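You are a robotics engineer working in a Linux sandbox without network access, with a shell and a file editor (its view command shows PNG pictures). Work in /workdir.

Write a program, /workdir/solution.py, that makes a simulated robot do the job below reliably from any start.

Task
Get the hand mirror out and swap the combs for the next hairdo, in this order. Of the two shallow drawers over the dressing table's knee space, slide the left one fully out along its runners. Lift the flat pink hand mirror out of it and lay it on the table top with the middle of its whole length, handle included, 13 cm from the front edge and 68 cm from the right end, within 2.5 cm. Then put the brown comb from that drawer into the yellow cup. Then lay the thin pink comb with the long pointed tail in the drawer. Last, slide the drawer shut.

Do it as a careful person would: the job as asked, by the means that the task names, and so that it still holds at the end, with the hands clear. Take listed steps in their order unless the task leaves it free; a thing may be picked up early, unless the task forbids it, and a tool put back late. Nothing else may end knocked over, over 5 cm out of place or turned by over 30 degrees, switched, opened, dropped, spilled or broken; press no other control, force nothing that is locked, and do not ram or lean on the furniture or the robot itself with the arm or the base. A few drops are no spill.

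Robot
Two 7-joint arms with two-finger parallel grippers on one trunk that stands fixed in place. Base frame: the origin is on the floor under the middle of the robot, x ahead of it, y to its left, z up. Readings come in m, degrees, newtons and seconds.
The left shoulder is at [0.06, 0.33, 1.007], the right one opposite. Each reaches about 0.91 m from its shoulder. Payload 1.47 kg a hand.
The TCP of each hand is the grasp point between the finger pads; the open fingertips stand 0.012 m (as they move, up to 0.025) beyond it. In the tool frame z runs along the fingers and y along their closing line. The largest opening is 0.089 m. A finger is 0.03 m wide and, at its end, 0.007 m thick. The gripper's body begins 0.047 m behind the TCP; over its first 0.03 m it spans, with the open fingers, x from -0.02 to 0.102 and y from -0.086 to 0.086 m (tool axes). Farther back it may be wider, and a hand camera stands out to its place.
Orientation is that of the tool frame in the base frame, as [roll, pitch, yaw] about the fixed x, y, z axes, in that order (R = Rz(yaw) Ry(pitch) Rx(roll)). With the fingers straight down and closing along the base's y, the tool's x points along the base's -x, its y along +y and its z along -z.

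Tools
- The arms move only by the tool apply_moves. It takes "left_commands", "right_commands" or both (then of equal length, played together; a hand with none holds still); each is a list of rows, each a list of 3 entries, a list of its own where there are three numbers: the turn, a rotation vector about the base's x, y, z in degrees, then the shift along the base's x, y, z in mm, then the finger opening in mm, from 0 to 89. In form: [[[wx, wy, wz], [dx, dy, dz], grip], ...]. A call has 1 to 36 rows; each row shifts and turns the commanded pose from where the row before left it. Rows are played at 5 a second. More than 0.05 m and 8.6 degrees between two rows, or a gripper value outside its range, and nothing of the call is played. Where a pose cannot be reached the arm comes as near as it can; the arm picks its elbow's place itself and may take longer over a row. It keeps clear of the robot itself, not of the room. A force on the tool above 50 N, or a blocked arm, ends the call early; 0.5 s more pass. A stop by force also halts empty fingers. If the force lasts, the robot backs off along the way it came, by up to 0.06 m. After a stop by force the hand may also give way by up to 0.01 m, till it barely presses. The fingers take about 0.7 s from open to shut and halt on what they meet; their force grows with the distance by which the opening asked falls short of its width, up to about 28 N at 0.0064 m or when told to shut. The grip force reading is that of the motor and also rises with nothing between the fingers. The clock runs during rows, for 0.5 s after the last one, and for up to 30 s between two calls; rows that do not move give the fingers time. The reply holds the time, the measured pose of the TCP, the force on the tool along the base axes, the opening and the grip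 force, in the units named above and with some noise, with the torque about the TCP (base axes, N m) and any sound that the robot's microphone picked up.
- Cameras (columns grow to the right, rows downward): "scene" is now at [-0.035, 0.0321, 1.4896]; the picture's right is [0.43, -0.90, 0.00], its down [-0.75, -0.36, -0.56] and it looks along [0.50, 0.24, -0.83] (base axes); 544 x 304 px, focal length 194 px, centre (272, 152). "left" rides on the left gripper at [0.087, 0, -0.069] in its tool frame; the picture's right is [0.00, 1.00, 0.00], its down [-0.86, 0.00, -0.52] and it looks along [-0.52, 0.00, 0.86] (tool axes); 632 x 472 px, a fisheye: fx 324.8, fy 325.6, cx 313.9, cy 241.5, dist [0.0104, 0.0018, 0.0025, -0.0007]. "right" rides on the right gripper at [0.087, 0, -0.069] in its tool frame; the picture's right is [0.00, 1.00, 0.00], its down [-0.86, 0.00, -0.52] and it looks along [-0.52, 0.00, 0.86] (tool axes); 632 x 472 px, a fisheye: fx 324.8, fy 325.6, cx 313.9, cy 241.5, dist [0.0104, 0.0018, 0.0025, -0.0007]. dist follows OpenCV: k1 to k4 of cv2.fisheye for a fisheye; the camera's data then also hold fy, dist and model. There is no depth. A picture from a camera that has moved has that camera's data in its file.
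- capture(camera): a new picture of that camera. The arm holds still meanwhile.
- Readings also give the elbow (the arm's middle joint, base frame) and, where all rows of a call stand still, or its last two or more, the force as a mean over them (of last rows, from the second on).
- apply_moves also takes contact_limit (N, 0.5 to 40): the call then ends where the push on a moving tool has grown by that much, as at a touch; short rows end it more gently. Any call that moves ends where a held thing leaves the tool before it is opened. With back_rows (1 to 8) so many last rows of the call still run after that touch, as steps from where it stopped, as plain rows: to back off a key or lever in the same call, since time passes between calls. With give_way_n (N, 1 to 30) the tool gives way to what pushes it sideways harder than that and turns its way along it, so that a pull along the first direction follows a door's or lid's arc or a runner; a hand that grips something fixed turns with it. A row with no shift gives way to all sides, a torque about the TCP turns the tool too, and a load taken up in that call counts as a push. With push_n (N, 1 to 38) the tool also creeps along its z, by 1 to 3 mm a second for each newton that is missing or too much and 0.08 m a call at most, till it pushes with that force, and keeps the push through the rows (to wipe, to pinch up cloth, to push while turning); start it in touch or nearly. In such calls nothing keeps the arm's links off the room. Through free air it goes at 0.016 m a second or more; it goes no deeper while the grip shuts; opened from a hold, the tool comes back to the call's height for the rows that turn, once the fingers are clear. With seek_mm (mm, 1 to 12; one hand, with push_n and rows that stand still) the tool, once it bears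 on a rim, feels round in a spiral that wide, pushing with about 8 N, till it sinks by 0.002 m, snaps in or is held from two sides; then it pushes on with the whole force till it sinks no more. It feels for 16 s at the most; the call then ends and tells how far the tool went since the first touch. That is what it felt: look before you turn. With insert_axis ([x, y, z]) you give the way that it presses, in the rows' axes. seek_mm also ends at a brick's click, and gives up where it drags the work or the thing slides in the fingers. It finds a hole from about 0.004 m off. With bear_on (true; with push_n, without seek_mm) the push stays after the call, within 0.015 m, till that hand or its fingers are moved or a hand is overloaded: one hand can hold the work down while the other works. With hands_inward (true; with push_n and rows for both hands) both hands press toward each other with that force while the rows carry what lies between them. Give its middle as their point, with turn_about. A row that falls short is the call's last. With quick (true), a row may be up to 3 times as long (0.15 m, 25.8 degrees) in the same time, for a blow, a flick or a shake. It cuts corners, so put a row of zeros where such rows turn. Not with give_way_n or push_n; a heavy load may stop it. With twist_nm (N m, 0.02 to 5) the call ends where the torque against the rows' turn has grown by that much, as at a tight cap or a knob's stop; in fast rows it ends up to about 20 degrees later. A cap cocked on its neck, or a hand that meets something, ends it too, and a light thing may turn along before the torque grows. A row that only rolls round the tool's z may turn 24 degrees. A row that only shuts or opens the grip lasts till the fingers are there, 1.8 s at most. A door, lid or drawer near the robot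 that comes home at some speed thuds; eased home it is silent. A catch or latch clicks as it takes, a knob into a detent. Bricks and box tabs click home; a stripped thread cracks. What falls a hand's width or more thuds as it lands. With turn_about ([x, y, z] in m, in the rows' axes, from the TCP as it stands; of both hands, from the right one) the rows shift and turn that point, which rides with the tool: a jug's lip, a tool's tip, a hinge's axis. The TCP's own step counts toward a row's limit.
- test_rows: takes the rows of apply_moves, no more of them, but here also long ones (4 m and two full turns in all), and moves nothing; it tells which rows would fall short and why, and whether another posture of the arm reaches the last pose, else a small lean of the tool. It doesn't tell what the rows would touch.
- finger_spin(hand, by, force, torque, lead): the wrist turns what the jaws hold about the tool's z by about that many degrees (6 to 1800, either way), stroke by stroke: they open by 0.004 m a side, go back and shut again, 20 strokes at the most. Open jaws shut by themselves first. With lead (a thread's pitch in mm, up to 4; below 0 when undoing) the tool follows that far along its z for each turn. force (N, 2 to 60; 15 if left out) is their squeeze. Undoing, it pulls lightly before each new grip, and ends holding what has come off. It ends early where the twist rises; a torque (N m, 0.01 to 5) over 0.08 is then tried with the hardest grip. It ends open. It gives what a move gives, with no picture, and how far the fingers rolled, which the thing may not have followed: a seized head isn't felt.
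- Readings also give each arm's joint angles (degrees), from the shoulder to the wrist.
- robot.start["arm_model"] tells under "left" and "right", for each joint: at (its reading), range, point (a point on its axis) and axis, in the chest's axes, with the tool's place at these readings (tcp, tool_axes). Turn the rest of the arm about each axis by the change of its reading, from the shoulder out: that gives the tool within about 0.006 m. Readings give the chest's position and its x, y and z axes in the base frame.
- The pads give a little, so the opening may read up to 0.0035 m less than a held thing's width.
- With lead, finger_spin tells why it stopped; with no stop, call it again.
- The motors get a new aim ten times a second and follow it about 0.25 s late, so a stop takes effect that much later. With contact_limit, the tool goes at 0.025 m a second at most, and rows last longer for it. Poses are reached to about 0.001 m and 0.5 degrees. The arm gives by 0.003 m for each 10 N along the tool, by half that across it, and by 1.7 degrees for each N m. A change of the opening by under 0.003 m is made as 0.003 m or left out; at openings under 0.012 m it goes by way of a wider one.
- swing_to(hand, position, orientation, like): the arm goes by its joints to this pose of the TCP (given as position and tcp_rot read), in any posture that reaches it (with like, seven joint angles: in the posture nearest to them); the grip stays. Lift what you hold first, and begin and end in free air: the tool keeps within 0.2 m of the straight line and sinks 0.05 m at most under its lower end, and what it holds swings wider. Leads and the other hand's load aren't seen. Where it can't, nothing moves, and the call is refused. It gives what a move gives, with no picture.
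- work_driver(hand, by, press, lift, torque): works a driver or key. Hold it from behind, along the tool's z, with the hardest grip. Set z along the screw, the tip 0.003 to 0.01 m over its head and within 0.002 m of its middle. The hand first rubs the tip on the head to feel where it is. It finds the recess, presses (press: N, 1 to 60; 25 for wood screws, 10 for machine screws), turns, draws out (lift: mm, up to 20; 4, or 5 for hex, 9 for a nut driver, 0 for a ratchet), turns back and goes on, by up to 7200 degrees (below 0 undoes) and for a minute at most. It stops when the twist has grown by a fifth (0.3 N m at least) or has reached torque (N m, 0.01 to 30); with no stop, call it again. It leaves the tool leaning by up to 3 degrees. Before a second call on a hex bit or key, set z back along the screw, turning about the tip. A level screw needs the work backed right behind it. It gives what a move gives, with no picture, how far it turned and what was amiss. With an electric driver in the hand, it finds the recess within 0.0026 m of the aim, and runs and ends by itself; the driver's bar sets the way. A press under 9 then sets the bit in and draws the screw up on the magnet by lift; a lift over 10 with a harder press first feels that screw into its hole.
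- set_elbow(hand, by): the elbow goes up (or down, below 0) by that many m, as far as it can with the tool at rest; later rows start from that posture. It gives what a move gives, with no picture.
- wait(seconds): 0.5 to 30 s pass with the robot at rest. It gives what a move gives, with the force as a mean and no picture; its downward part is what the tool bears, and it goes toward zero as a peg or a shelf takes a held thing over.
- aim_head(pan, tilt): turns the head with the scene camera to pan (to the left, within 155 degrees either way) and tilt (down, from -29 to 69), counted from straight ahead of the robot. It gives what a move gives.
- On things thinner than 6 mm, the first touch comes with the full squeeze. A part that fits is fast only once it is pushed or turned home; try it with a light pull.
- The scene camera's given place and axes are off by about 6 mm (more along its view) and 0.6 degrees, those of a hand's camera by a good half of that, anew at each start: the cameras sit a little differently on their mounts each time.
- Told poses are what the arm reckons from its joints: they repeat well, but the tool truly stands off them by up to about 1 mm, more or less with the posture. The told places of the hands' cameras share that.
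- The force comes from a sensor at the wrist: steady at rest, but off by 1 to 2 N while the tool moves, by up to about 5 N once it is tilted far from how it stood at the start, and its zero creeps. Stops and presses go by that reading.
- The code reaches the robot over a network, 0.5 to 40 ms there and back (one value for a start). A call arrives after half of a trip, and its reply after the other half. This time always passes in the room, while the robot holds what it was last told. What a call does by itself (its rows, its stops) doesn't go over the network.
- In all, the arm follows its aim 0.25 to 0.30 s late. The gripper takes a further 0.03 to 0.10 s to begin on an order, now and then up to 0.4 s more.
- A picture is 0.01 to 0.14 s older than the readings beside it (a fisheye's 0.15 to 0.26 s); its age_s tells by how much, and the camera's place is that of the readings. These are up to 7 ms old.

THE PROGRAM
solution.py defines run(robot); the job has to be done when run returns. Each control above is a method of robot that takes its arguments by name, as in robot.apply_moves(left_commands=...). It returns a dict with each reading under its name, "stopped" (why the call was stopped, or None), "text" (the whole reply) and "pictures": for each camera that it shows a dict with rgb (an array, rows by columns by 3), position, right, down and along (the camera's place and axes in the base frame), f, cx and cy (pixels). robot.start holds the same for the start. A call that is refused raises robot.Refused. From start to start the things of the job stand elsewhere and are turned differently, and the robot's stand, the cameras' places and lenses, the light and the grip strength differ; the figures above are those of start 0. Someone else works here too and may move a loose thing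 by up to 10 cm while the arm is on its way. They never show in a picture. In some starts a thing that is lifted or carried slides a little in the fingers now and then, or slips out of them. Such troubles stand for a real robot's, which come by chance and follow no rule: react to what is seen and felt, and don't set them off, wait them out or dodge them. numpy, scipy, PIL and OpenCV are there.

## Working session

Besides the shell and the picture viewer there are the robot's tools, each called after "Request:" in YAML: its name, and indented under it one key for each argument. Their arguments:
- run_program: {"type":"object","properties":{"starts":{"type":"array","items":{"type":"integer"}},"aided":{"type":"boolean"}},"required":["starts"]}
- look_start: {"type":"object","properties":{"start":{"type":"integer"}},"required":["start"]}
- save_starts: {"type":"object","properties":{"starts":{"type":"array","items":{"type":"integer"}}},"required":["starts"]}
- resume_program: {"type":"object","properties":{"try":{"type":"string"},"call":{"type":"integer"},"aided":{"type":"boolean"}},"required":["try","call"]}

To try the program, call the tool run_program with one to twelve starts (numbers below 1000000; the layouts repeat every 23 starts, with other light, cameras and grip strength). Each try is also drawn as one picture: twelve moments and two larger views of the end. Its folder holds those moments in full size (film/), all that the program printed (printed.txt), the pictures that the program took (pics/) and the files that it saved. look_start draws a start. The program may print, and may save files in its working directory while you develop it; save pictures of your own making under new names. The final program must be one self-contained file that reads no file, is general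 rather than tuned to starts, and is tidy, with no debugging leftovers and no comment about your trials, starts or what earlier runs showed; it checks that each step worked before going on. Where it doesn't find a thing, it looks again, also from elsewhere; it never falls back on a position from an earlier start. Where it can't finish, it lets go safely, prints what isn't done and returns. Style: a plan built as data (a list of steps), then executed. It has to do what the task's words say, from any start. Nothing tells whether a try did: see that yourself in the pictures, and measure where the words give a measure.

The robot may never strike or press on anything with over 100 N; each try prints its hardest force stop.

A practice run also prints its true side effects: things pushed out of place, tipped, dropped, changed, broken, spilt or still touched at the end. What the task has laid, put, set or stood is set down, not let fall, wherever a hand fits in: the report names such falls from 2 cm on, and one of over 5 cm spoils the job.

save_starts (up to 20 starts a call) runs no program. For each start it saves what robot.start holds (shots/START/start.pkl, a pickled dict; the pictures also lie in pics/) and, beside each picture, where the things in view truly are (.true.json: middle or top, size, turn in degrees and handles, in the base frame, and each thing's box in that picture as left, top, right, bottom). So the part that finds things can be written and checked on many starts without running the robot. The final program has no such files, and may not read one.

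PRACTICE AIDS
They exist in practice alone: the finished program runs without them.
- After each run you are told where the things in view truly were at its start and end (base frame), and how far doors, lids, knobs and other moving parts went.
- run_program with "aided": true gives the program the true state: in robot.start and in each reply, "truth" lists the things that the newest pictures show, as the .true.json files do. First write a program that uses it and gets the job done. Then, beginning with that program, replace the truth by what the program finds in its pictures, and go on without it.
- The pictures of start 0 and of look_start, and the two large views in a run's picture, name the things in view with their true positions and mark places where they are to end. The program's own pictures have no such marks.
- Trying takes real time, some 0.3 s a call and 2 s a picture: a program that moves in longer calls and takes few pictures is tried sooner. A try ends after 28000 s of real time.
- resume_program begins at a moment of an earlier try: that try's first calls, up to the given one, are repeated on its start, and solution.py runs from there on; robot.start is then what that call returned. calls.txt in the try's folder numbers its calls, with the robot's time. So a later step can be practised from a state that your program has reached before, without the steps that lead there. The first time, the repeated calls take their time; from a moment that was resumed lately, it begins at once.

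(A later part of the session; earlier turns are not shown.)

View /tmp/slip.png

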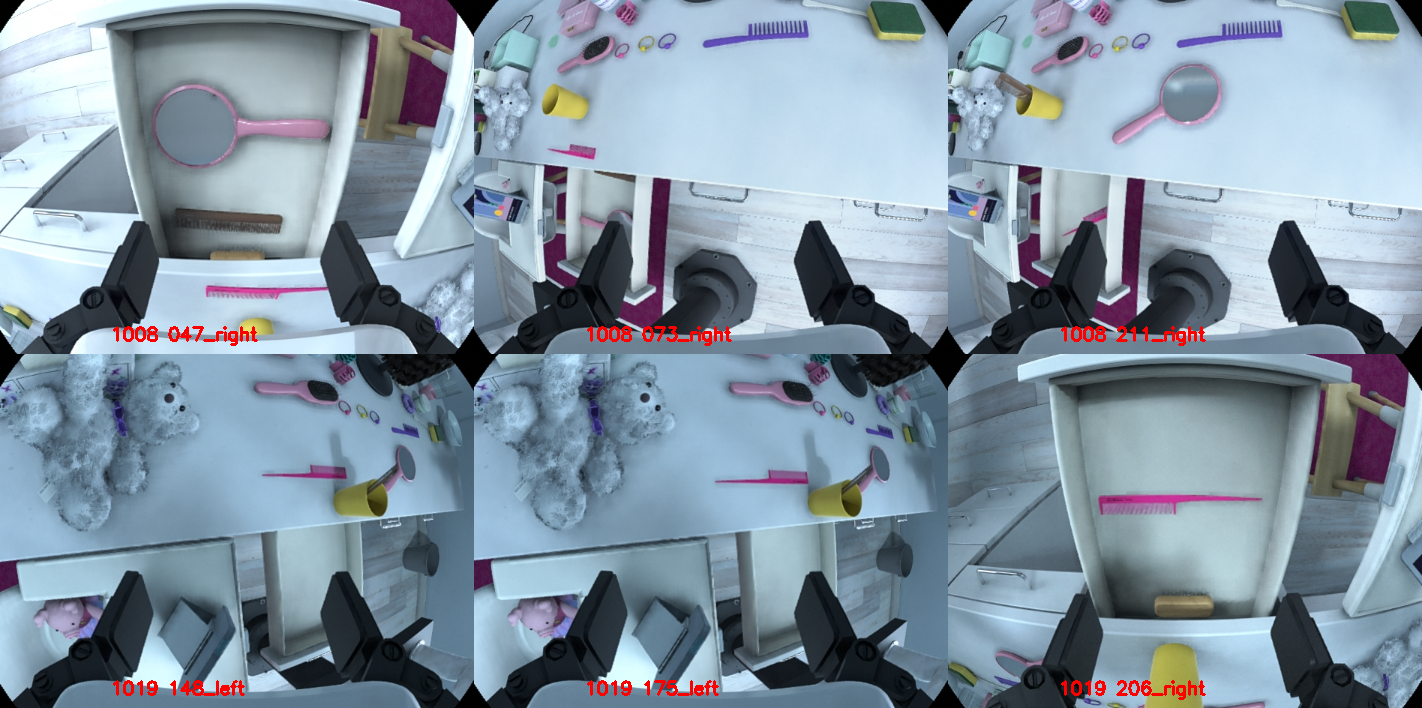

